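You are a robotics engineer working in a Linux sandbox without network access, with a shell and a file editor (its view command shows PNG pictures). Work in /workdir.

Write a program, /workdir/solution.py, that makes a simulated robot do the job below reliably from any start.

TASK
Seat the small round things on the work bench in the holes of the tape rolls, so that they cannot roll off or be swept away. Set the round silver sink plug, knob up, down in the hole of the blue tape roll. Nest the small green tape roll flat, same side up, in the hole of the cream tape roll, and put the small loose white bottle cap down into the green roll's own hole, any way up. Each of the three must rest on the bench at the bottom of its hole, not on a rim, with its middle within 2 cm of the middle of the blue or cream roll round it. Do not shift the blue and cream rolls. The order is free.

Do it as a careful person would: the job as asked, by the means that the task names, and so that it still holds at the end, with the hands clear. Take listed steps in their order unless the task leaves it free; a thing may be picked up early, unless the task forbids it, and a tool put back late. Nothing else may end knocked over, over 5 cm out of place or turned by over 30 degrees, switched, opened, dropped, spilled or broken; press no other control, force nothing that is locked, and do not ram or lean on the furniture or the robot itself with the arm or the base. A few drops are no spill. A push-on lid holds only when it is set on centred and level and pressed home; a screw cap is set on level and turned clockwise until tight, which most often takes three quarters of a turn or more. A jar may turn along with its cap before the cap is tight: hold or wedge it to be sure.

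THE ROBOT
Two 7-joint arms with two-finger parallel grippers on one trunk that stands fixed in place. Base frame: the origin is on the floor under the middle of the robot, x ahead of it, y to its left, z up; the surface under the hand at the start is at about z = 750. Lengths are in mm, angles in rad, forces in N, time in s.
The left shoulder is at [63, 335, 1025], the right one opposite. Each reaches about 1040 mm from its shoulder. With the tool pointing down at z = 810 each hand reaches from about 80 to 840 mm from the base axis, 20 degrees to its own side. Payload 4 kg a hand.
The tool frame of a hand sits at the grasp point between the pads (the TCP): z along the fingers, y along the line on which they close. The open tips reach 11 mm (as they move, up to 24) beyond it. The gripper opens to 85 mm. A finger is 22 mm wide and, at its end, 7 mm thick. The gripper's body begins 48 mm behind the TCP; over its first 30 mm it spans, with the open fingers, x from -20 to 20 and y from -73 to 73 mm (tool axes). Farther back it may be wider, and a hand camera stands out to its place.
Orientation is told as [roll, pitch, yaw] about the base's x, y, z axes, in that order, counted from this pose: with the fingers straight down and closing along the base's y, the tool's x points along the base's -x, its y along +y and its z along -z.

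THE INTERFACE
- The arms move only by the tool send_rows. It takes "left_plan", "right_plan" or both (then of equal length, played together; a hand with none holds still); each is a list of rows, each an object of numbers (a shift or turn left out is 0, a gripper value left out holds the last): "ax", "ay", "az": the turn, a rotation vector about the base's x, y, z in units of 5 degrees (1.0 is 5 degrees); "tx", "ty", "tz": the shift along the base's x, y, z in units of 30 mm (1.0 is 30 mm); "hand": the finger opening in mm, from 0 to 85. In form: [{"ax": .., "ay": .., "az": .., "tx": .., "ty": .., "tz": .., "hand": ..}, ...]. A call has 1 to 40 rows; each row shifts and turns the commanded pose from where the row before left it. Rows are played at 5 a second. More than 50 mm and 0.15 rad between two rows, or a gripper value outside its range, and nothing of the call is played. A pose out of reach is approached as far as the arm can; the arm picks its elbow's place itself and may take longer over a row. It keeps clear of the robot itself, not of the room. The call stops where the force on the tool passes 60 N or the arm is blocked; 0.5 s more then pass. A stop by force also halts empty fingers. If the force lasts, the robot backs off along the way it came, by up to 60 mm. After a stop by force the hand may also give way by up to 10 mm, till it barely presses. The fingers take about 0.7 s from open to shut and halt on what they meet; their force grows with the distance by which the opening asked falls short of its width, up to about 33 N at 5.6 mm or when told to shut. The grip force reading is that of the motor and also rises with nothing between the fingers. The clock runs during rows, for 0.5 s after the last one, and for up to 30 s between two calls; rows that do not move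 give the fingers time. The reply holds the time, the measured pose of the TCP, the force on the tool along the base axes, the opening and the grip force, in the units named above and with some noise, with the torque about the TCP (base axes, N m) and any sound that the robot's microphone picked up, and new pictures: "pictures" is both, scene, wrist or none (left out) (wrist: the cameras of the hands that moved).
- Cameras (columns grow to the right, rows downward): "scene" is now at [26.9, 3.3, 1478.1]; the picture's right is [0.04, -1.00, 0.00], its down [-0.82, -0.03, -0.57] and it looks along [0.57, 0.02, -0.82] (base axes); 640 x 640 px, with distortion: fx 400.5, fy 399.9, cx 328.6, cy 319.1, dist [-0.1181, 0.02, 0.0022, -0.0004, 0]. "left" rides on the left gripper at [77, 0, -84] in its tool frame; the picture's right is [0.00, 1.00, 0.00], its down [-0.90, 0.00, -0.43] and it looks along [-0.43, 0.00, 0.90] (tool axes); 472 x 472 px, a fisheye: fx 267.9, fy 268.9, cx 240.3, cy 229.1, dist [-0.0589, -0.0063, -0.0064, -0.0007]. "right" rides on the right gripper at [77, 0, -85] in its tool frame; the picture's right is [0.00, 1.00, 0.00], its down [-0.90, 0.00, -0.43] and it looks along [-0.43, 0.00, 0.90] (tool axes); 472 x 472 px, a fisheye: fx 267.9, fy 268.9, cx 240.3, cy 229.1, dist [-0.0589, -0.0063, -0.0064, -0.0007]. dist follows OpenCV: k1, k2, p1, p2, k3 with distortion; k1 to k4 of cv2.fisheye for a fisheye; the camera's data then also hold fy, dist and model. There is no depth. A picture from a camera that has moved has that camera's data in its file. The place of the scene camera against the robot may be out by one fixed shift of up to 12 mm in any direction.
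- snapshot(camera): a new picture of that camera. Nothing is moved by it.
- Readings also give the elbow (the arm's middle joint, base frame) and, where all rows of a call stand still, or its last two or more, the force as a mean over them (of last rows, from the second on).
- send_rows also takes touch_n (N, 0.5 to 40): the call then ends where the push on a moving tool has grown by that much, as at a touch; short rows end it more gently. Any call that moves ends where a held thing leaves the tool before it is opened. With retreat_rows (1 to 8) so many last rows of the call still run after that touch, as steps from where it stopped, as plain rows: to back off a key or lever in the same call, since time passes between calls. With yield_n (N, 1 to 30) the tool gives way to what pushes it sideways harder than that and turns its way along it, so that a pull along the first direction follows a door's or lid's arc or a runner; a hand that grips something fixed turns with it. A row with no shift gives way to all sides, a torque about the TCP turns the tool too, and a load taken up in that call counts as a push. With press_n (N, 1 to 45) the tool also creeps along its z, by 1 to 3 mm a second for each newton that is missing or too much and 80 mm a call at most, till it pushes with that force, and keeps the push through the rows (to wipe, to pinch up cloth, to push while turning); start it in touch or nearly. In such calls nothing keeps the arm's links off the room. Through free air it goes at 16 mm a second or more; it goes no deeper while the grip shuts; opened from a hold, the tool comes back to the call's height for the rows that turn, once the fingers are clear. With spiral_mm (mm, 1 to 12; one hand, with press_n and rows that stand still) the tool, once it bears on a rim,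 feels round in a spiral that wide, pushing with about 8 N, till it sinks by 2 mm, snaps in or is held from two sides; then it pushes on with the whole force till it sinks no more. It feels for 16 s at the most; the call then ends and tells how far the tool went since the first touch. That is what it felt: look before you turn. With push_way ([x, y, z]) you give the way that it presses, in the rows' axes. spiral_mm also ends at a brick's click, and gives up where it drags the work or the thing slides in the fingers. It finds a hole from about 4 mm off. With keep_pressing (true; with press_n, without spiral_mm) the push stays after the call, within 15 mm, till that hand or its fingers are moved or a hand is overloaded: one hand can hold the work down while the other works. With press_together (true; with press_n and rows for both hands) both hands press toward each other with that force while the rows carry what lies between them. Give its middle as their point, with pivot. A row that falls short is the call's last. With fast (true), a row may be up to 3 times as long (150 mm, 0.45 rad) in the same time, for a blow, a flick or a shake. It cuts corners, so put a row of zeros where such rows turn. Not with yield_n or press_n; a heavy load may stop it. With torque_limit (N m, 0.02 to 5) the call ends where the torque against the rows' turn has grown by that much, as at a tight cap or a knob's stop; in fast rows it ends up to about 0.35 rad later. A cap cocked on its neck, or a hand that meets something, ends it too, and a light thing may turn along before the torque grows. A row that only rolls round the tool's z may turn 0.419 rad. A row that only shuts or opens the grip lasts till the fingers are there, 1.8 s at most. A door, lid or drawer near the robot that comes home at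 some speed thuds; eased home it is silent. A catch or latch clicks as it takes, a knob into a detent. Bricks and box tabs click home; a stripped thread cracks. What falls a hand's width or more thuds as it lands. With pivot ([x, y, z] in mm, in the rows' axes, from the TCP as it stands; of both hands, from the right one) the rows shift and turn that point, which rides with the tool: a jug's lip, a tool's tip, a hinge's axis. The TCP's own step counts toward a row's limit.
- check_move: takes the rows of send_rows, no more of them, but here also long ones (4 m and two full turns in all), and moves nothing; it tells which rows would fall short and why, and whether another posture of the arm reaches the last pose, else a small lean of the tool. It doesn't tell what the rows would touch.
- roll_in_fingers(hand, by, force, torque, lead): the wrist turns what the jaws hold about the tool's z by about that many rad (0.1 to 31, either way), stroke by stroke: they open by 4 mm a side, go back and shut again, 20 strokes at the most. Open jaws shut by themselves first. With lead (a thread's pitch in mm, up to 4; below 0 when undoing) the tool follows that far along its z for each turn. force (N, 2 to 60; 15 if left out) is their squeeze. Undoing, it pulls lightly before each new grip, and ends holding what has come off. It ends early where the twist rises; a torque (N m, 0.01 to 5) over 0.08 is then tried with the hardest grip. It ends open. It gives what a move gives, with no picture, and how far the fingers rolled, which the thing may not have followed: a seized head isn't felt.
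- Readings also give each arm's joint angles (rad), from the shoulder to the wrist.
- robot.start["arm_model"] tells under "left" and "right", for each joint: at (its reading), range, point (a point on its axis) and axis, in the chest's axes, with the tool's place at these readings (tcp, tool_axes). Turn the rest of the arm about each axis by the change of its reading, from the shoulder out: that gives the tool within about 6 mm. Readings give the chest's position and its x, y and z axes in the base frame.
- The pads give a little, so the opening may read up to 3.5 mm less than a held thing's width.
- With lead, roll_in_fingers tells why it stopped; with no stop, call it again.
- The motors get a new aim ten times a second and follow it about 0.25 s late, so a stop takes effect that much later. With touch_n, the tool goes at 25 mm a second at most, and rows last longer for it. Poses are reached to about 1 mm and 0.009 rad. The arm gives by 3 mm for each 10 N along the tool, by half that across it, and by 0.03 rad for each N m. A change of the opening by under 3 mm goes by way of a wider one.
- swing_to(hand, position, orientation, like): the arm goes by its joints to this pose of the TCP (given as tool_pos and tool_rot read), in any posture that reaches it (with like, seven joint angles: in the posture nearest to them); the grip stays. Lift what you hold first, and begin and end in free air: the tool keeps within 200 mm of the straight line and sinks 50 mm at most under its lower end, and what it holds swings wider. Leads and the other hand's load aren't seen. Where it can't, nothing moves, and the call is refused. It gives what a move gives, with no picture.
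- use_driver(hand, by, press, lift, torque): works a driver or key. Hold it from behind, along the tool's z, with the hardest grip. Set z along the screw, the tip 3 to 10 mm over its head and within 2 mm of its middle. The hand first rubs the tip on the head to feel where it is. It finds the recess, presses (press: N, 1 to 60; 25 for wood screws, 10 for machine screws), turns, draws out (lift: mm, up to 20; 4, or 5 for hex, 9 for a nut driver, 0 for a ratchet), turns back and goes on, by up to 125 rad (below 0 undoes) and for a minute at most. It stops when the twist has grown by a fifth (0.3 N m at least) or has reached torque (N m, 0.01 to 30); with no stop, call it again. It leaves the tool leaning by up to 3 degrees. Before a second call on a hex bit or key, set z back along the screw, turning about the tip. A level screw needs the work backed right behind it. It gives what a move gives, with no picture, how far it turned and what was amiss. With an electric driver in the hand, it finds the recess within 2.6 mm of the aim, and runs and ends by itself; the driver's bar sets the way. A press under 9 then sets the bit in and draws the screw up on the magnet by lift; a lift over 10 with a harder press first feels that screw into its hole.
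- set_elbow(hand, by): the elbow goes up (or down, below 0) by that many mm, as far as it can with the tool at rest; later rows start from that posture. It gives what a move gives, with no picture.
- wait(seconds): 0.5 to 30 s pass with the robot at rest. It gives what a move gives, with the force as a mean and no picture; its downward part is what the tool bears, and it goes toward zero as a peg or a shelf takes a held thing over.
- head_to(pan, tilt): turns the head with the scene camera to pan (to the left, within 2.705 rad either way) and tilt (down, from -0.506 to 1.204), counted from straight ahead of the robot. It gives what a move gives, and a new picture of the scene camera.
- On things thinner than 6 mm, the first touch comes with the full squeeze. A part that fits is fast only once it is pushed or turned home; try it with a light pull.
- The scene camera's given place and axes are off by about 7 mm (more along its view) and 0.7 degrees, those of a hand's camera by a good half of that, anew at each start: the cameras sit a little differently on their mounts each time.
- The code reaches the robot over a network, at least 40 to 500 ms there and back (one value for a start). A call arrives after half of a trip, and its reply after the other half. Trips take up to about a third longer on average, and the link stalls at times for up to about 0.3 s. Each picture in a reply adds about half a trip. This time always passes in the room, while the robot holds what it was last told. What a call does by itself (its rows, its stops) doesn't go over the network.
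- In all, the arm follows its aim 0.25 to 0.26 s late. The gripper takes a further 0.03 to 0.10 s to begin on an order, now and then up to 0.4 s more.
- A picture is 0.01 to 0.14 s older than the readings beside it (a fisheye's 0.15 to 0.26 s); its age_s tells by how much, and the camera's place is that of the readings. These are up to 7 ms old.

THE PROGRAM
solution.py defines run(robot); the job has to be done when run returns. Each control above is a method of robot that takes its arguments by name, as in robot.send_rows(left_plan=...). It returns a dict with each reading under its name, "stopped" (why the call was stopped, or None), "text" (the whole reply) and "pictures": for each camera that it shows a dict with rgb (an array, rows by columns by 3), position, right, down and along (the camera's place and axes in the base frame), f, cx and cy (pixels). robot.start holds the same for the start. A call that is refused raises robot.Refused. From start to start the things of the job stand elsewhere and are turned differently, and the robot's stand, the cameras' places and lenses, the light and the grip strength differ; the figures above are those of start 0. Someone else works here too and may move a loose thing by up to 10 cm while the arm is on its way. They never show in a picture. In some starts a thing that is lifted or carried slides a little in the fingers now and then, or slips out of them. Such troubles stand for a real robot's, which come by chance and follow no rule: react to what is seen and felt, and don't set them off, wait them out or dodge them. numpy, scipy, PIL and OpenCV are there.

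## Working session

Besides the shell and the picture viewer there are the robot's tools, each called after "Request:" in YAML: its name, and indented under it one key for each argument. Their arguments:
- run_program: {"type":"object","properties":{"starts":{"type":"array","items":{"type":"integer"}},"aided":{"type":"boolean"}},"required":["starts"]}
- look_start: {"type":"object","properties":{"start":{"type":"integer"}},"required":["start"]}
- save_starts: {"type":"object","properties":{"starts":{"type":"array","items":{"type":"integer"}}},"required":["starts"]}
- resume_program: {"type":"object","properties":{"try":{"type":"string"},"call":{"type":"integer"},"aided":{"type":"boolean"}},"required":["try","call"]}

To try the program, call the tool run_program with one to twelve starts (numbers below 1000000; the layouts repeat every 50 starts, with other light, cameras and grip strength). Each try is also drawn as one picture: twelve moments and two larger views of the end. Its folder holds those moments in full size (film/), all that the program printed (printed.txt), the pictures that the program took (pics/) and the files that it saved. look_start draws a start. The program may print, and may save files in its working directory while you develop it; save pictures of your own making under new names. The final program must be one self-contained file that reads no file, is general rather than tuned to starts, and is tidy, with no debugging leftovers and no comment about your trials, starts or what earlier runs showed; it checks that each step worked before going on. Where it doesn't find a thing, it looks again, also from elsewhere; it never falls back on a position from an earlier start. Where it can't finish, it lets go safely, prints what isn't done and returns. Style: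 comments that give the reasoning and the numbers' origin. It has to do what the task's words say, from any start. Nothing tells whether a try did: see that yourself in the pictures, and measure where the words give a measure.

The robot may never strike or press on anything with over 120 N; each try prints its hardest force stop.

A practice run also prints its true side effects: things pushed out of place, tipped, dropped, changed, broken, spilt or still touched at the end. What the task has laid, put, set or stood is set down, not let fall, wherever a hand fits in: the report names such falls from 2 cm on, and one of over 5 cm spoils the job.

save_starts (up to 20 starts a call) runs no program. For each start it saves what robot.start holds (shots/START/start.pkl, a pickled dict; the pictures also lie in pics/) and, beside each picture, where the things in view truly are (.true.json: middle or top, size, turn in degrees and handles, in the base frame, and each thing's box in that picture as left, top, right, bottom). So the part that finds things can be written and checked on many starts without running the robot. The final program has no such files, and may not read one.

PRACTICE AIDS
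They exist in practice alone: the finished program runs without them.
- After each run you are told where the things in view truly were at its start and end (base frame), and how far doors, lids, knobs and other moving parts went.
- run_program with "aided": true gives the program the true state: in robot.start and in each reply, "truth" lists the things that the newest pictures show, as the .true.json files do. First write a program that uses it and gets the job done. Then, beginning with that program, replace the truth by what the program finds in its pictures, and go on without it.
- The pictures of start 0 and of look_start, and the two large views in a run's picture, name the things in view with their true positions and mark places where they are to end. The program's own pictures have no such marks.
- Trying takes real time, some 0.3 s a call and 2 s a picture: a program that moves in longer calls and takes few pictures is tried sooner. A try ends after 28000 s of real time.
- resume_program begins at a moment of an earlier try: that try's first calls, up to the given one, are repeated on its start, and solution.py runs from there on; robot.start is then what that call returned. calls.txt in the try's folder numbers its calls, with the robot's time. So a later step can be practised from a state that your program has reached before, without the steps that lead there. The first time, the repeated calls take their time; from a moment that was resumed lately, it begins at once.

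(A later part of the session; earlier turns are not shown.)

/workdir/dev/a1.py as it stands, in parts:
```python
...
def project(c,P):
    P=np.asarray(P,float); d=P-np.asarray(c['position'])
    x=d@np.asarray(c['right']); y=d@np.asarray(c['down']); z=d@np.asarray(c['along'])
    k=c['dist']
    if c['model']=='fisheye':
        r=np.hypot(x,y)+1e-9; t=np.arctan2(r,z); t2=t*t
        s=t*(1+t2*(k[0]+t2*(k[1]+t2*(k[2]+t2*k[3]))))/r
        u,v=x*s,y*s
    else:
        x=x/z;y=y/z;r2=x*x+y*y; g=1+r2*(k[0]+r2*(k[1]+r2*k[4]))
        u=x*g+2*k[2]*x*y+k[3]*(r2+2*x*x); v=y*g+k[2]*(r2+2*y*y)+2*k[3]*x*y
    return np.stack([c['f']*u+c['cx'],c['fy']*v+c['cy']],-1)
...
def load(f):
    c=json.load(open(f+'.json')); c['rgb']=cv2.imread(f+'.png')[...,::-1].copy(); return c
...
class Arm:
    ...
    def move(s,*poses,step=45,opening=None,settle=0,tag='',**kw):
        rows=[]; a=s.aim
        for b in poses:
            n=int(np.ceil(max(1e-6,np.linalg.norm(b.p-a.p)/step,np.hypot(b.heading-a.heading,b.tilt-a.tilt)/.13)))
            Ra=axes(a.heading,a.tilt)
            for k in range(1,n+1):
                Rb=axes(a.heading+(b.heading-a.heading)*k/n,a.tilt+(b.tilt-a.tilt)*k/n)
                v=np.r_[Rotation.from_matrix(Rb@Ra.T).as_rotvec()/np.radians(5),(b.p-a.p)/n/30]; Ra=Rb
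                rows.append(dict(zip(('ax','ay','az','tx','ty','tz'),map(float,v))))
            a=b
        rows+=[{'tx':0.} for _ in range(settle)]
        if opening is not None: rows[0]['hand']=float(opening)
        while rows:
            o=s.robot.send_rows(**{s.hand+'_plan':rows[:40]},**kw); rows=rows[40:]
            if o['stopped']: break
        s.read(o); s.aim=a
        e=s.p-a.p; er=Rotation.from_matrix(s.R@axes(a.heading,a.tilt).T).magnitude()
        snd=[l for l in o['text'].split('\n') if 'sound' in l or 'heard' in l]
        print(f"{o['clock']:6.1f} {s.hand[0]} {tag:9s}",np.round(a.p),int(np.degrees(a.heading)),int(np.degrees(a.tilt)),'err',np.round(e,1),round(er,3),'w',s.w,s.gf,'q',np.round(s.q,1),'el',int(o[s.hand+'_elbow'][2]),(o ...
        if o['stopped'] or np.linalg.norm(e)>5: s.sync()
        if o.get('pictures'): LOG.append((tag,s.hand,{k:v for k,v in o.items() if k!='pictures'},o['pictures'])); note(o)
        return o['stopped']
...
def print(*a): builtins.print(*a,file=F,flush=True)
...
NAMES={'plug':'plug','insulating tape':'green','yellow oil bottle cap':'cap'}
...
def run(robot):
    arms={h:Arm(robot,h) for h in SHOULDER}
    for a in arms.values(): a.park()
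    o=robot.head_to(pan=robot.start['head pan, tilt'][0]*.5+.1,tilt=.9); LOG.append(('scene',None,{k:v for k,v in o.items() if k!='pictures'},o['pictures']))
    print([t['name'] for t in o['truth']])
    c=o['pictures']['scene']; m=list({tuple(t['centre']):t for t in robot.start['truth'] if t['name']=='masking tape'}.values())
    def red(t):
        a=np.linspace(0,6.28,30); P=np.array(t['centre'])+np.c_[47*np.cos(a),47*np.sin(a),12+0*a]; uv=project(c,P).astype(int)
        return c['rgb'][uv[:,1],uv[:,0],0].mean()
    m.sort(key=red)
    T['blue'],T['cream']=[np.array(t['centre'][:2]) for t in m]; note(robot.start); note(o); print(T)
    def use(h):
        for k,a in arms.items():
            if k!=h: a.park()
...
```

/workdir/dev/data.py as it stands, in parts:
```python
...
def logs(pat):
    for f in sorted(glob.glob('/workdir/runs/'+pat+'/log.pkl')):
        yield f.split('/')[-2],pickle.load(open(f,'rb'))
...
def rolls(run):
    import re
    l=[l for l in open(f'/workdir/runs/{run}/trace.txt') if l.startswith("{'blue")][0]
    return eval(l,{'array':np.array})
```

View /workdir/dev/a.png

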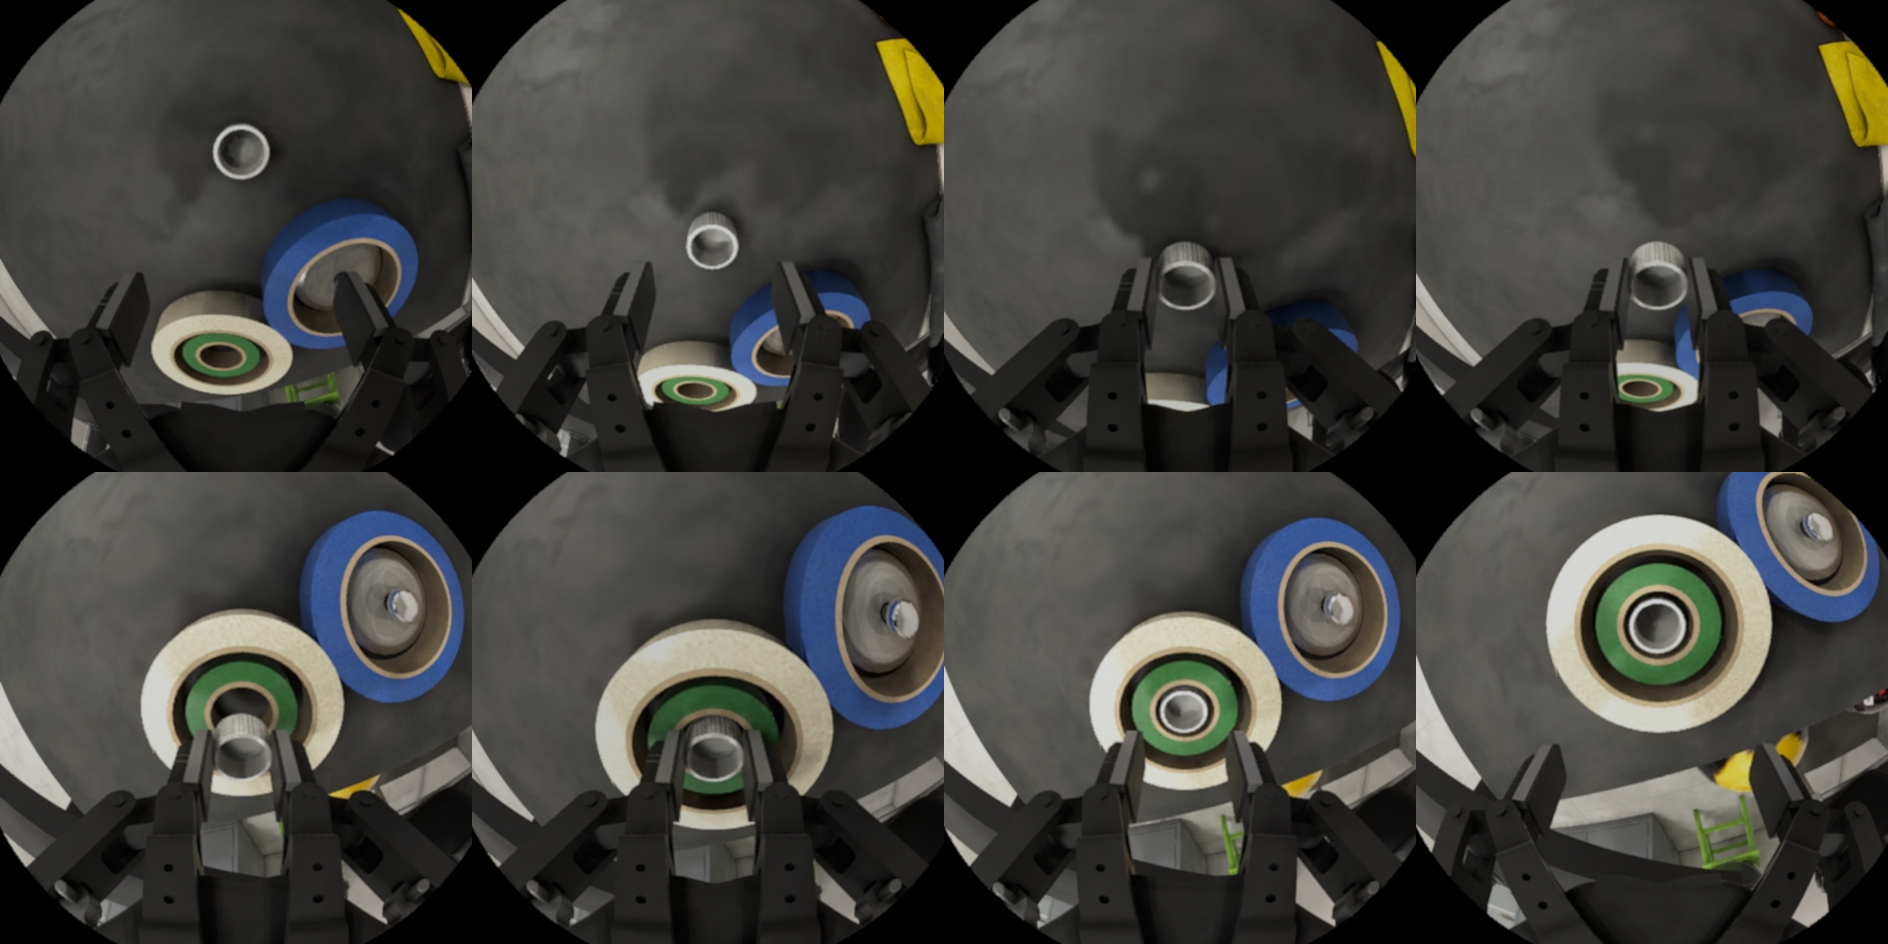

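```bash
cd /workdir/dev; cat > p1_vision.py <<'E'
from collections import namedtuple

import cv2
import numpy as np
from scipy import ndimage
from scipy.optimize import least_squares
from scipy.spatial.transform import Rotation

BENCH = 750.0  # height of the bench top, from the task

# Sizes of the things in mm: outer radius, height, radius of the hole.
Shape = namedtuple("Shape", "radius height hole")
SHAPES = {
    "blue": Shape(56.0, 25.0, 38.0),
    "cream": Shape(56.0, 25.0, 38.0),
    "green": Shape(31.0, 19.0, 17.2),
    "plug": Shape(34.0, 27.0, 0.0),
    "cap": Shape(14.0, 18.0, 0.0),
}
# The circles that show as sharp edges: radius, height over the thing's foot, and +1 where the
# brighter side is inside. Blur moves an edge by about 0.3 mm toward its dark side; the radii
# include that. The plug's disc is widest 6 mm up; the cap's lit wall shows its foot as well.
CIRCLES = {
    "blue": [(56.3, 25.0, 1), (37.7, 25.0, -1)],
    "cream": [(56.3, 25.0, 1), (37.7, 25.0, -1)],
    "green": [(31.2, 19.0, 1), (17.0, 19.0, -1)],
    "plug": [(33.6, 6.0, 1)],
    "cap": [(14.1, 18.0, 1), (14.1, 0.0, 1)],
}
# What a thing looks like from afar: the height of the plane in which to look, and rings round
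# its middle (from, to, colour). The last ring is the bare bench outside its outline.
PATTERNS = {
    "blue": (25.0, [(43, 54, "blue"), (0, 32, "not blue"), (78, 90, "bench")]),
    "cream": (25.0, [(43, 54, "white"), (17, 32, "not white"), (78, 90, "bench")]),
    "green": (19.0, [(22, 30, "green"), (0, 12, "not green"), (46, 56, "bench")]),
    "plug": (8.0, [(20, 30, "pale"), (0, 20, "pale"), (42, 52, "bench")]),
    "cap": (9.0, [(0, 12, "white"), (0, 12, "pale"), (24, 34, "bench")]),
}

# A place is [x, y, z, lean about x, lean about y] of the middle of a thing's foot. A fit is told
# how far each of these may plausibly be off (0: known).
ON_BENCH = (50.0, 50.0, 0.0, 0.0, 0.0)
LEVEL = (50.0, 50.0, 20.0, 0.0, 0.0)
LOOSE = (20.0, 20.0, 10.0, 0.3, 0.3)
MOUNT_ERROR = (5.0, 5.0, 5.0, 0.008, 0.008, 0.008)  # mm and rad, from the robot's description
Fit = namedtuple("Fit", "place support mount")


def unit(angle):
    return np.stack([np.cos(angle), np.sin(angle)], -1)


def ramp(value, low, high):
    return np.clip((value - low) / (high - low), 0.0, 1.0)


def standing(xy, height=0.0):
    """The place of a level thing whose foot is that high over the bench."""
    return np.array([xy[0], xy[1], BENCH + height, 0.0, 0.0])


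def lean_axes(place):
    return Rotation.from_rotvec([place[3], place[4], 0.0]).as_matrix()


class View:
    """A picture with its camera; mount is the camera's true pose against the given one."""

    def __init__(self, picture, mount=np.zeros(6)):
        self.picture = picture
        self.rgb = picture["rgb"]
        self.fisheye = picture["model"] == "fisheye"
        self.focal = np.array([picture["f"], picture["fy"]])
        self.centre = np.array([picture["cx"], picture["cy"]])
        self.dist = picture["dist"]
        given = np.array([picture["right"], picture["down"], picture["along"]]).T
        self.position = picture["position"] + given @ mount[:3]
        self.axes = given @ Rotation.from_rotvec(mount[3:]).as_matrix()

    def _fisheye_gain(self, angle):
        return np.polyval([*self.dist[3::-1], 1.0], angle**2)

    def project(self, points):
        """Pixels of points; NaN where they are outside the picture."""
        local = (points - self.position) @ self.axes
        side = np.linalg.norm(local[..., :2], axis=-1, keepdims=True) + 1e-9
        angle = np.arctan2(side, local[..., 2:])
        if self.fisheye:
            flat = local[..., :2] / side * angle * self._fisheye_gain(angle)
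        else:
            k1, k2, p1, p2, k3 = self.dist
            flat = local[..., :2] / np.maximum(local[..., 2:], 1.0)
            square = (flat**2).sum(-1, keepdims=True)
            skew = np.array([p2, p1])
            gain = np.polyval([k3, k2, k1, 1.0], square) + 2 * (flat @ skew)[..., None]
            flat = flat * gain + square * skew
        pixels = flat * self.focal + self.centre
        # The fisheye's lit circle ends 1.0 rad off its axis; no lens model holds beyond that.
        seen = (angle < 1.0) & (pixels > 0) & (pixels < np.array(self.rgb.shape[1::-1]) - 1)
        return np.where(seen.all(-1, keepdims=True), pixels, np.nan)

    def sample(self, points):
        """Colours at a two-dimensional array of points; NaN outside the picture."""
        pixels = self.project(points).astype(np.float32)
        colours = cv2.remap(self.rgb.astype(np.float32), np.nan_to_num(pixels), None, cv2.INTER_LINEAR)
        colours[np.isnan(pixels[..., 0])] = np.nan
        return colours


class TopView:
    """A picture laid onto a level plane, and sorted into colours relative to the bench's own."""

    def __init__(self, view, low, high, height, cell):
        self.low, self.cell = np.asarray(low, float), cell
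        self.xy = np.stack(np.meshgrid(*(np.arange(a, b, cell) for a, b in zip(low, high)), indexing="ij"), -1)
        colours = np.log(4.0 + view.sample(np.insert(self.xy, 2, BENCH + height, axis=-1)))
        self.seen = np.isfinite(colours[..., 0])
        # Taking the bench's colour off removes the light's brightness and cast. What is left in
        # (red, green, blue) is about (0.1, 0.4, 0.85) for the blue roll, (0, 0.5, 0.1) for the
        # green one, 1.0 to 1.2 for cream and white and 0.3 to 1.2 for the mirroring plug.
        relative = np.nan_to_num(colours - self._bench_colour(colours[self.seen]))
        red, green, blue = np.moveaxis(relative, -1, 0)
        least, most = relative.min(-1), relative.max(-1)
        grey = 1 - ramp(most - least, 0.2, 0.35)
        self.share = {
            "blue": ramp(blue - red, 0.25, 0.55),
            "green": ramp(green - np.maximum(red, blue), 0.1, 0.28),
            "white": ramp(least, 0.4, 0.8) * grey,
            "pale": ramp(least, 0.1, 0.45) * grey,
            "bench": (1 - ramp(most, 0.25, 0.5)) * ramp(least, -0.7, -0.4) * grey,
        }
        self.share.update({"not " + name: 1 - share for name, share in self.share.items()})
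        self.brightness = relative.mean(-1)

    @staticmethod
    def _bench_colour(colours):
        """The commonest colour of the darker pixels; the black gripper is darker still."""
        if len(colours) < 100:
            return np.zeros(3)
        brightness = colours.mean(-1)
        top = np.percentile(brightness, 60)
        counts, edges = np.histogram(brightness, 60, (np.percentile(brightness, 97) - 1.7, top + 1e-3))
        peak = edges[ndimage.gaussian_filter1d(counts.astype(float), 3).argmax()]
        return np.median(colours[np.argsort(abs(brightness - peak))[: len(colours) // 5]], axis=0)

    def ring_mean(self, image, inner, outer):
        steps = np.arange(-int(outer / self.cell), int(outer / self.cell) + 1) * self.cell
        radius = np.hypot(*np.meshgrid(steps, steps))
        kernel = ((radius >= inner) & (radius <= outer)).astype(np.float32)
        return cv2.filter2D((image * self.seen).astype(np.float32), -1, kernel / kernel.sum(),
                            borderType=cv2.BORDER_CONSTANT)


def candidates(view, name, low, high, cell=2.0):
    """Spots between the corners low and high that look like the thing: (score, xy), best first."""
    height, rings = PATTERNS[name]
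    top = TopView(view, low, high, height, cell)
    score = np.prod([top.ring_mean(top.share[colour], a, b) for a, b, colour in rings], axis=0)
    score = ndimage.gaussian_filter(score, 1.0)
    peaks = (score == ndimage.maximum_filter(score, int(30 / cell))) & (score > 0.05)
    return sorted(zip(score[peaks], top.xy[peaks]), key=lambda peak: -peak[0])[:6]


def find_edges(view, name, place, window):
    """Edge points within window mm of the thing's circles, and how many were looked for.

    Each circle gives (radius, height, rays to its edge points in the camera's axes).
    """
    axes = lean_axes(place)
    outward = np.insert(unit(np.arange(72) * np.pi / 36), 2, 0.0, axis=-1) @ axes.T
    step = 0.25
    offsets = np.arange(-window - 1.5, window + 1.51, step)
    camera = view.position - place[:3]
    found, sought = [], 0
    for radius, height, sign in CIRCLES[name]:
        middle = place[:3] + height * axes[:, 2]
        colours = view.sample(middle + outward[:, None] * (radius + offsets)[None, :, None])
        # White and silver stand out from every roll in their weakest colour, the rolls from the
        # bench in their strongest.
        profile = colours.max(-1) if SHAPES[name].hole else colours.min(-1)
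        usable = np.isfinite(profile).all(1)
        if sign > 0 and name != "plug":
            # Where the outer wall shows as a thin strip, its two edges blur into one.
            wall = (outward @ camera - radius) * SHAPES[name].height / (camera @ axes[:, 2])
            usable &= (wall > 2.5) | ((wall < 0.4) & (height > 0))
        profile = ndimage.gaussian_filter1d(np.nan_to_num(profile), 2, axis=1)
        slope = -sign * np.gradient(profile, step, axis=1)
        rows = np.arange(len(profile))
        best = slope[:, 6:-6].argmax(1) + 6
        before, peak, after = (slope[rows, best + k] for k in (-1, 0, 1))
        # The bench's mottle and the grain change by under 6 % a mm.
        sharp = usable & (peak >= np.maximum(before, after)) & (peak > 0.06 * (profile[rows, best] + 15))
        offset = offsets[best] + step * 0.5 * (before - after) / np.minimum(before - 2 * peak + after, -1e-6)
        points = middle + outward * (radius + offset)[:, None]
        found.append((radius, height, (points[sharp] - view.position) @ view.axes))
        sought += usable.sum()
    return found, sought


def edge_errors(view, edges, place):
    """How far, in the circles' planes, the edge points lie outside their circles."""
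    normal = lean_axes(place)[:, 2]
    errors = []
    for radius, height, rays in edges:
        camera = view.position - place[:3] - height * normal
        rays = rays @ view.axes.T
        points = camera - rays * (camera @ normal / (rays @ normal))[:, None]
        errors.append(np.linalg.norm(points, axis=1) - radius)
    return np.concatenate(errors)


def fit_thing(pictures, mount, name, guess, freedom, windows=(5.0, 2.5, 1.2), calibrate=False):
    """Fits the thing's circles, and on request the camera's mount, to the edges in pictures.

    guess is one place, or one for each picture to start its edge search from. The fit's support
    is the share of the circles that has an edge within 0.6 mm, in the picture with the least.
    """
    starts = np.broadcast_to(guess, (len(pictures), 5))
    prior = np.concatenate([starts.mean(0), mount])
    spread = np.concatenate([freedom, np.multiply(MOUNT_ERROR, calibrate)])
    state = np.zeros(np.count_nonzero(spread))

    def unpack(state):
        values = prior.copy()
        values[spread > 0] += state * spread[spread > 0]
        return values[:5], values[5:]

    def errors(state, edges):
        place, mount = unpack(state)
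        return [edge_errors(View(picture, mount), found, place) for picture, (found, _) in zip(pictures, edges)]

    for window in windows:
        edges = [find_edges(View(picture, mount), name, start, window) for picture, start in zip(pictures, starts)]
        state = least_squares(lambda state: np.concatenate(errors(state, edges) + [0.5 * state]), state,
                              loss="cauchy", f_scale=0.25 * window, max_nfev=15).x
        place, mount = unpack(state)
        starts = [place] * len(pictures)
    support = min((abs(error) < 0.6).sum() / max(sought, 50)
                  for error, (_, sought) in zip(errors(state, edges), edges))
    return Fit(place, support, mount)
E
cat > t.py <<'E'
from p1_vision import *; from data import *
import time,json
np.set_printoptions(precision=2,suppress=True,linewidth=200)
items=[(run,L[0][3]['scene'],rolls(run)) for run,L in logs('006*')]
for s in range(20):
    st=pickle.load(open(f'../shots/{s}/start.pkl','rb')); tr=json.load(open(f'../shots/{s}/pics/000_scene.true.json'))['things']
    T={NAMES[t['name']]:np.array(t['centre'][:2]) for t in tr if t['name'] in NAMES}
    T['blue']=T['cream']=np.array([t['centre'][:2] for t in tr if t['name']=='masking tape'])
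    items.append((f'shot{s}',st['pictures']['scene'],T))
for run,pic,T in items:
    out=run.ljust(12); t0=time.time()
    for n in SHAPES:
        C=candidates(View(pic),n,(200,-600),(1150,1000))
        d=[np.linalg.norm(np.atleast_2d(T[n])-xy,axis=1).min() if n in T else 999 for s,xy in C]
        good=[(round(float(s),2),int(e)) for (s,xy),e in zip(C,d) if e<45][:1]; bad=[(round(float(s),2),int(xy[0]),int(xy[1])) for (s,xy),e in zip(C,d) if e>=45][:1]
        out+=f" {n}{good}{bad}".replace('(','').replace(')','').replace(', ',' ').ljust(36 if n in('plug','cap') else 28)
    print(out,round(time.time()-t0,1))
E
python3 t.py
```

```text
006_start1   blue[0.89 11][0.18 1058 694] cream[0.95 11][0.23 1014 -58] green[0.88 11][0.21 700 122] plug[0.98 9][0.71 720 420]          cap[0.96 16][0.54 632 -386]         2.0
006_start10  blue[0.86 26][0.2 542 -148] cream[0.98 23][0.26 894 186] green[0.59 26][0.22 854 330] plug[0.97 25][0.56 760 378]         cap[0.98 34][0.57 668 -456]         1.7
006_start2   blue[0.85 10][0.18 1048 650] cream[0.85 8][0.22 868 446] green[0.85 14][0.21 746 158] plug[0.79 14][0.59 746 400]         cap[0.93 19][0.56 276 -158]         2.3
006_start4   blue[0.94 11][0.2 488 -140] cream[0.76 13][0.23 744 374] green[0.82 9][0.22 882 210] plug[0.92 7][0.64 704 392]          cap[0.96 18][0.6 592 -432]          2.0
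006_start5   blue[0.84 2][0.2 574 -212]  cream[0.99 1][0.22 864 432] green[0.9 1][0.21 710 48]   plug[0.81 6][0.56 746 386]          cap[0.95 7][0.53 276 -162]          2.1
006_start6   blue[0.82 15][0.2 602 -274] cream[0.89 14][0.24 792 -40] green[0.9 8][0.21 666 100]  plug[0.95 8][0.47 700 264]          cap[0.95 19][0.65 670 -500]         1.9
006_start7   blue[0.88 14][0.2 532 -196] cream[0.99 12][0.21 880 446] green[0.83 14][0.21 732 40] plug[0.94 17][0.53 756 394]         cap[0.95 21][0.58 662 -438]         1.8
006_start8   blue[0.91 10][0.19 520 -130] cream[0.98 13][0.23 760 416] green[0.85 17][0.21 690 274] plug[0.95 15][0.68 722 436]         cap[0.96 19][0.55 714 -468]         2.4
shot0        blue[0.94 6][0.19 476 -104] cream[1.0 6][0.21 754 376]  green[0.82 7][0.22 956 146] plug[0.96 8][0.49 680 322]          cap[0.96 13][0.67 740 362]          2.1
shot1        blue[0.9 11][0.14 360 -112] cream[0.97 11][0.2 1036 92] green[0.88 11][0.21 702 112] plug[][0.53 654 370]                cap[0.97 18][0.66 692 424]          1.9
shot2        blue[0.86 11][0.16 508 -168] cream[0.85 11][0.2 1060 52] green[0.85 15][0.21 728 102] plug[0.82 15][0.63 748 396]         cap[0.93 20][0.54 716 400]          1.9
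shot3        blue[0.95 6][0.19 416 258]  cream[0.62 5][0.24 756 682] green[0.91 8][0.21 498 544] plug[0.92 16][0.59 332 6]           cap[0.97 10][0.61 688 698]          1.7
shot4        blue[0.95 11][0.2 488 -146] cream[0.75 11][0.23 370 -6] green[0.84 9][0.22 880 210] plug[0.92 8][0.69 702 390]          cap[0.95 18][0.62 748 -288]         2.5
shot5        blue[0.63 2][0.19 574 -214] cream[0.99 3][0.21 712 338] green[0.89 3][0.21 720 44]  plug[0.89 4][0.5 684 314]           cap[0.95 7][0.71 708 386]           2.6
shot6        blue[0.82 15][0.19 600 -278] cream[0.79 12][0.25 790 -42] green[0.78 6][0.21 672 94]  plug[0.96 6][0.61 740 340]          cap[0.95 19][0.62 670 -500]         1.9
shot7        blue[0.88 15][0.2 530 -200] cream[0.99 11][0.2 458 24]  green[0.82 16][0.21 732 40] plug[][0.5 758 378]                 cap[0.96 23][0.58 924 322]          1.7
shot8        blue[0.92 10][0.19 512 -144] cream[0.99 13][0.23 696 10] green[0.84 17][0.2 688 282] plug[0.97 15][0.7 716 434]          cap[0.95 18][0.55 256 -126]         1.8
shot9        blue[0.97 13][0.16 322 -116] cream[0.85 12][0.23 716 376] green[0.94 14][0.16 598 126] plug[0.93 20][0.64 676 394]         cap[0.95 10][0.59 902 -82]          1.7
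shot10       blue[0.85 26][0.19 542 -150] cream[0.98 23][0.26 866 122] green[0.61 23][0.21 856 330] plug[0.92 25][0.51 762 360]         cap[0.81 32][0.58 926 152]          1.6
shot11       blue[0.96 7][0.2 504 -218]  cream[0.98 5][0.24 994 0]   green[0.82 4][0.22 880 166] plug[0.81 12][0.48 658 308]         cap[0.96 4][0.6 964 0]              1.6
shot12       blue[0.94 13][0.19 396 -120] cream[0.99 15][0.23 704 -70] green[0.89 16][0.2 726 86]  plug[0.78 14][0.57 726 388]         cap[0.95 19][0.63 626 -454]         1.4
shot13       blue[0.91 5][0.2 460 -122]  cream[0.97 15][0.22 862 26] green[0.81 18][0.21 792 216] plug[0.94 10][0.5 746 76]           cap[0.94 17][0.7 760 308]           1.5
shot14       blue[0.92 4][0.2 434 -142]  cream[1.0 6][0.25 756 -74]  green[0.81 9][0.2 784 188]  plug[0.98 6][0.49 676 252]          cap[0.96 7][0.58 258 -240]          1.4
shot15       blue[0.79 15][0.19 568 -244] cream[0.99 16][0.22 772 342] green[0.88 17][0.2 732 108] plug[0.87 13][0.65 732 364]         cap[0.97 24][0.54 892 132]          1.4
shot16       blue[0.91 9][0.2 482 -196]  cream[0.74 9][0.25 398 28]  green[0.65 16][0.21 840 170] plug[0.9 11][0.72 700 390]          cap[0.96 16][0.63 588 -432]         1.5
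shot17       blue[0.41 14][0.19 526 190] cream[0.93 9][0.23 720 746] green[0.63 7][0.15 1098 608] plug[0.79 9][0.49 468 946]          cap[0.96 16][0.59 662 776]          1.4
shot18       blue[0.7 16][0.2 620 -212]  cream[0.99 10][0.2 884 -98] green[0.75 10][0.19 730 244] plug[0.81 22][0.66 708 370]         cap[0.96 8][0.65 768 -334]          1.4
shot19       blue[0.9 23][0.2 538 -244]  cream[0.99 24][0.24 804 -28] green[0.54 38][0.23 972 206] plug[0.96 23][0.62 734 364]         cap[0.95 30][0.56 702 370]          1.5
```

```bash
cd /workdir; ls; ls dev runs shots; cat dev/p1_vision.py
```

```text
dev
pics
runs
shots
solution.py
start0
dev:
a.png
a1.py
b.png
ba.py
ba2.py
base.py
cam.py
data.py
e1.py
e2.py
m0.png
m1.png
m2.png
m3.png
mont.py
p1_vision.py
t.py
tile.py

runs:
002_start9
003_start9
004_start0
004_start11
004_start3
005_start0
005_start11
005_start3
006_start1
006_start10
006_start2
006_start4
006_start5
006_start6
006_start7
006_start8

shots:
0
1
10
11
12
13
14
15
16
17
18
19
2
3
4
5
6
7
8
9
from collections import namedtuple

import cv2
import numpy as np
from scipy import ndimage
from scipy.optimize import least_squares
from scipy.spatial.transform import Rotation

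BENCH = 750.0  # height of the bench top, from the task

# Sizes of the things in mm: outer radius, height, radius of the hole.
Shape = namedtuple("Shape", "radius height hole")
SHAPES = {
    "blue": Shape(56.0, 25.0, 38.0),
    "cream": Shape(56.0, 25.0, 38.0),
    "green": Shape(31.0, 19.0, 17.2),
    "plug": Shape(34.0, 27.0, 0.0),
    "cap": Shape(14.0, 18.0, 0.0),
}
# The circles that show as sharp edges: radius, height over the thing's foot, and +1 where the
# brighter side is inside. Blur moves an edge by about 0.3 mm toward its dark side; the radii
# include that. The plug's disc is widest 6 mm up; the cap's lit wall shows its foot as well.
CIRCLES = {
    "blue": [(56.3, 25.0, 1), (37.7, 25.0, -1)],
    "cream": [(56.3, 25.0, 1), (37.7, 25.0, -1)],
    "green": [(31.2, 19.0, 1), (17.0, 19.0, -1)],
    "plug": [(33.6, 6.0, 1)],
    "cap": [(14.1, 18.0, 1), (14.1, 0.0, 1)],
}
# What a thing looks like from afar: the height of the plane in which to look, and rings round
# its middle (from, to, colour). The last ring is the bare bench outside its outline.
PATTERNS = {
    "blue": (25.0, [(43, 54, "blue"), (0, 32, "not blue"), (78, 90, "bench")]),
    "cream": (25.0, [(43, 54, "white"), (17, 32, "not white"), (78, 90, "bench")]),
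    "green": (19.0, [(22, 30, "green"), (0, 12, "not green"), (46, 56, "bench")]),
    "plug": (8.0, [(20, 30, "pale"), (0, 20, "pale"), (42, 52, "bench")]),
    "cap": (9.0, [(0, 12, "white"), (0, 12, "pale"), (24, 34, "bench")]),
}

# A place is [x, y, z, lean about x, lean about y] of the middle of a thing's foot. A fit is told
# how far each of these may plausibly be off (0: known).
ON_BENCH = (50.0, 50.0, 0.0, 0.0, 0.0)
LEVEL = (50.0, 50.0, 20.0, 0.0, 0.0)
LOOSE = (20.0, 20.0, 10.0, 0.3, 0.3)
MOUNT_ERROR = (5.0, 5.0, 5.0, 0.008, 0.008, 0.008)  # mm and rad, from the robot's description
Fit = namedtuple("Fit", "place support mount")


def unit(angle):
    return np.stack([np.cos(angle), np.sin(angle)], -1)


def ramp(value, low, high):
    return np.clip((value - low) / (high - low), 0.0, 1.0)


def standing(xy, height=0.0):
    """The place of a level thing whose foot is that high over the bench."""
    return np.array([xy[0], xy[1], BENCH + height, 0.0, 0.0])


def lean_axes(place):
    return Rotation.from_rotvec([place[3], place[4], 0.0]).as_matrix()


class View:
    """A picture with its camera; mount is the camera's true pose against the given one."""

    def __init__(self, picture, mount=np.zeros(6)):
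        self.picture = picture
        self.rgb = picture["rgb"]
        self.fisheye = picture["model"] == "fisheye"
        self.focal = np.array([picture["f"], picture["fy"]])
        self.centre = np.array([picture["cx"], picture["cy"]])
        self.dist = picture["dist"]
        given = np.array([picture["right"], picture["down"], picture["along"]]).T
        self.position = picture["position"] + given @ mount[:3]
        self.axes = given @ Rotation.from_rotvec(mount[3:]).as_matrix()

    def _fisheye_gain(self, angle):
        return np.polyval([*self.dist[3::-1], 1.0], angle**2)

    def project(self, points):
        """Pixels of points; NaN where they are outside the picture."""
        local = (points - self.position) @ self.axes
        side = np.linalg.norm(local[..., :2], axis=-1, keepdims=True) + 1e-9
        angle = np.arctan2(side, local[..., 2:])
        if self.fisheye:
            flat = local[..., :2] / side * angle * self._fisheye_gain(angle)
        else:
            k1, k2, p1, p2, k3 = self.dist
            flat = local[..., :2] / np.maximum(local[..., 2:], 1.0)
            square = (flat**2).sum(-1, keepdims=True)
            skew = np.array([p2, p1])
            gain = np.polyval([k3, k2, k1, 1.0], square) + 2 * (flat @ skew)[..., None]
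            flat = flat * gain + square * skew
        pixels = flat * self.focal + self.centre
        # The fisheye's lit circle ends 1.0 rad off its axis; no lens model holds beyond that.
        seen = (angle < 1.0) & (pixels > 0) & (pixels < np.array(self.rgb.shape[1::-1]) - 1)
        return np.where(seen.all(-1, keepdims=True), pixels, np.nan)

    def sample(self, points):
        """Colours at a two-dimensional array of points; NaN outside the picture."""
        pixels = self.project(points).astype(np.float32)
        colours = cv2.remap(self.rgb.astype(np.float32), np.nan_to_num(pixels), None, cv2.INTER_LINEAR)
        colours[np.isnan(pixels[..., 0])] = np.nan
        return colours


class TopView:
    """A picture laid onto a level plane, and sorted into colours relative to the bench's own."""

    def __init__(self, view, low, high, height, cell):
        self.low, self.cell = np.asarray(low, float), cell
        self.xy = np.stack(np.meshgrid(*(np.arange(a, b, cell) for a, b in zip(low, high)), indexing="ij"), -1)
        colours = np.log(4.0 + view.sample(np.insert(self.xy, 2, BENCH + height, axis=-1)))
        self.seen = np.isfinite(colours[..., 0])
        # Taking the bench's colour off removes the light's brightness and cast. What is left in
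        # (red, green, blue) is about (0.1, 0.4, 0.85) for the blue roll, (0, 0.5, 0.1) for the
        # green one, 1.0 to 1.2 for cream and white and 0.3 to 1.2 for the mirroring plug.
        relative = np.nan_to_num(colours - self._bench_colour(colours[self.seen]))
        red, green, blue = np.moveaxis(relative, -1, 0)
        least, most = relative.min(-1), relative.max(-1)
        grey = 1 - ramp(most - least, 0.2, 0.35)
        self.share = {
            "blue": ramp(blue - red, 0.25, 0.55),
            "green": ramp(green - np.maximum(red, blue), 0.1, 0.28),
            "white": ramp(least, 0.4, 0.8) * grey,
            "pale": ramp(least, 0.1, 0.45) * grey,
            "bench": (1 - ramp(most, 0.25, 0.5)) * ramp(least, -0.7, -0.4) * grey,
        }
        self.share.update({"not " + name: 1 - share for name, share in self.share.items()})
        self.brightness = relative.mean(-1)

    @staticmethod
    def _bench_colour(colours):
        """The commonest colour of the darker pixels; the black gripper is darker still."""
        if len(colours) < 100:
            return np.zeros(3)
        brightness = colours.mean(-1)
        top = np.percentile(brightness, 60)
        counts, edges = np.histogram(brightness, 60, (np.percentile(brightness, 97) - 1.7, top + 1e-3))
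        peak = edges[ndimage.gaussian_filter1d(counts.astype(float), 3).argmax()]
        return np.median(colours[np.argsort(abs(brightness - peak))[: len(colours) // 5]], axis=0)

    def ring_mean(self, image, inner, outer):
        steps = np.arange(-int(outer / self.cell), int(outer / self.cell) + 1) * self.cell
        radius = np.hypot(*np.meshgrid(steps, steps))
        kernel = ((radius >= inner) & (radius <= outer)).astype(np.float32)
        return cv2.filter2D((image * self.seen).astype(np.float32), -1, kernel / kernel.sum(),
                            borderType=cv2.BORDER_CONSTANT)


def candidates(view, name, low, high, cell=2.0):
    """Spots between the corners low and high that look like the thing: (score, xy), best first."""
    height, rings = PATTERNS[name]
    top = TopView(view, low, high, height, cell)
    score = np.prod([top.ring_mean(top.share[colour], a, b) for a, b, colour in rings], axis=0)
    score = ndimage.gaussian_filter(score, 1.0)
    peaks = (score == ndimage.maximum_filter(score, int(30 / cell))) & (score > 0.05)
    return sorted(zip(score[peaks], top.xy[peaks]), key=lambda peak: -peak[0])[:6]


def find_edges(view, name, place, window):
    """Edge points within window mm of the thing's circles, and how many were looked for.

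    Each circle gives (radius, height, rays to its edge points in the camera's axes).
    """
    axes = lean_axes(place)
    outward = np.insert(unit(np.arange(72) * np.pi / 36), 2, 0.0, axis=-1) @ axes.T
    step = 0.25
    offsets = np.arange(-window - 1.5, window + 1.51, step)
    camera = view.position - place[:3]
    found, sought = [], 0
    for radius, height, sign in CIRCLES[name]:
        middle = place[:3] + height * axes[:, 2]
        colours = view.sample(middle + outward[:, None] * (radius + offsets)[None, :, None])
        # White and silver stand out from every roll in their weakest colour, the rolls from the
        # bench in their strongest.
        profile = colours.max(-1) if SHAPES[name].hole else colours.min(-1)
        usable = np.isfinite(profile).all(1)
        if sign > 0 and name != "plug":
            # Where the outer wall shows as a thin strip, its two edges blur into one.
            wall = (outward @ camera - radius) * SHAPES[name].height / (camera @ axes[:, 2])
            usable &= (wall > 2.5) | ((wall < 0.4) & (height > 0))
        profile = ndimage.gaussian_filter1d(np.nan_to_num(profile), 2, axis=1)
        slope = -sign * np.gradient(profile, step, axis=1)
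        rows = np.arange(len(profile))
        best = slope[:, 6:-6].argmax(1) + 6
        before, peak, after = (slope[rows, best + k] for k in (-1, 0, 1))
        # The bench's mottle and the grain change by under 6 % a mm.
        sharp = usable & (peak >= np.maximum(before, after)) & (peak > 0.06 * (profile[rows, best] + 15))
        offset = offsets[best] + step * 0.5 * (before - after) / np.minimum(before - 2 * peak + after, -1e-6)
        points = middle + outward * (radius + offset)[:, None]
        found.append((radius, height, (points[sharp] - view.position) @ view.axes))
        sought += usable.sum()
    return found, sought


def edge_errors(view, edges, place):
    """How far, in the circles' planes, the edge points lie outside their circles."""
    normal = lean_axes(place)[:, 2]
    errors = []
    for radius, height, rays in edges:
        camera = view.position - place[:3] - height * normal
        rays = rays @ view.axes.T
        points = camera - rays * (camera @ normal / (rays @ normal))[:, None]
        errors.append(np.linalg.norm(points, axis=1) - radius)
    return np.concatenate(errors)


def fit_thing(pictures, mount, name, guess, freedom, windows=(5.0, 2.5, 1.2), calibrate=False):
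    """Fits the thing's circles, and on request the camera's mount, to the edges in pictures.

    guess is one place, or one for each picture to start its edge search from. The fit's support
    is the share of the circles that has an edge within 0.6 mm, in the picture with the least.
    """
    starts = np.broadcast_to(guess, (len(pictures), 5))
    prior = np.concatenate([starts.mean(0), mount])
    spread = np.concatenate([freedom, np.multiply(MOUNT_ERROR, calibrate)])
    state = np.zeros(np.count_nonzero(spread))

    def unpack(state):
        values = prior.copy()
        values[spread > 0] += state * spread[spread > 0]
        return values[:5], values[5:]

    def errors(state, edges):
        place, mount = unpack(state)
        return [edge_errors(View(picture, mount), found, place) for picture, (found, _) in zip(pictures, edges)]

    for window in windows:
        edges = [find_edges(View(picture, mount), name, start, window) for picture, start in zip(pictures, starts)]
        state = least_squares(lambda state: np.concatenate(errors(state, edges) + [0.5 * state]), state,
                              loss="cauchy", f_scale=0.25 * window, max_nfev=15).x
        place, mount = unpack(state)
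        starts = [place] * len(pictures)
    support = min((abs(error) < 0.6).sum() / max(sought, 50)
                  for error, (_, sought) in zip(errors(state, edges), edges))
    return Fit(place, support, mount)
```

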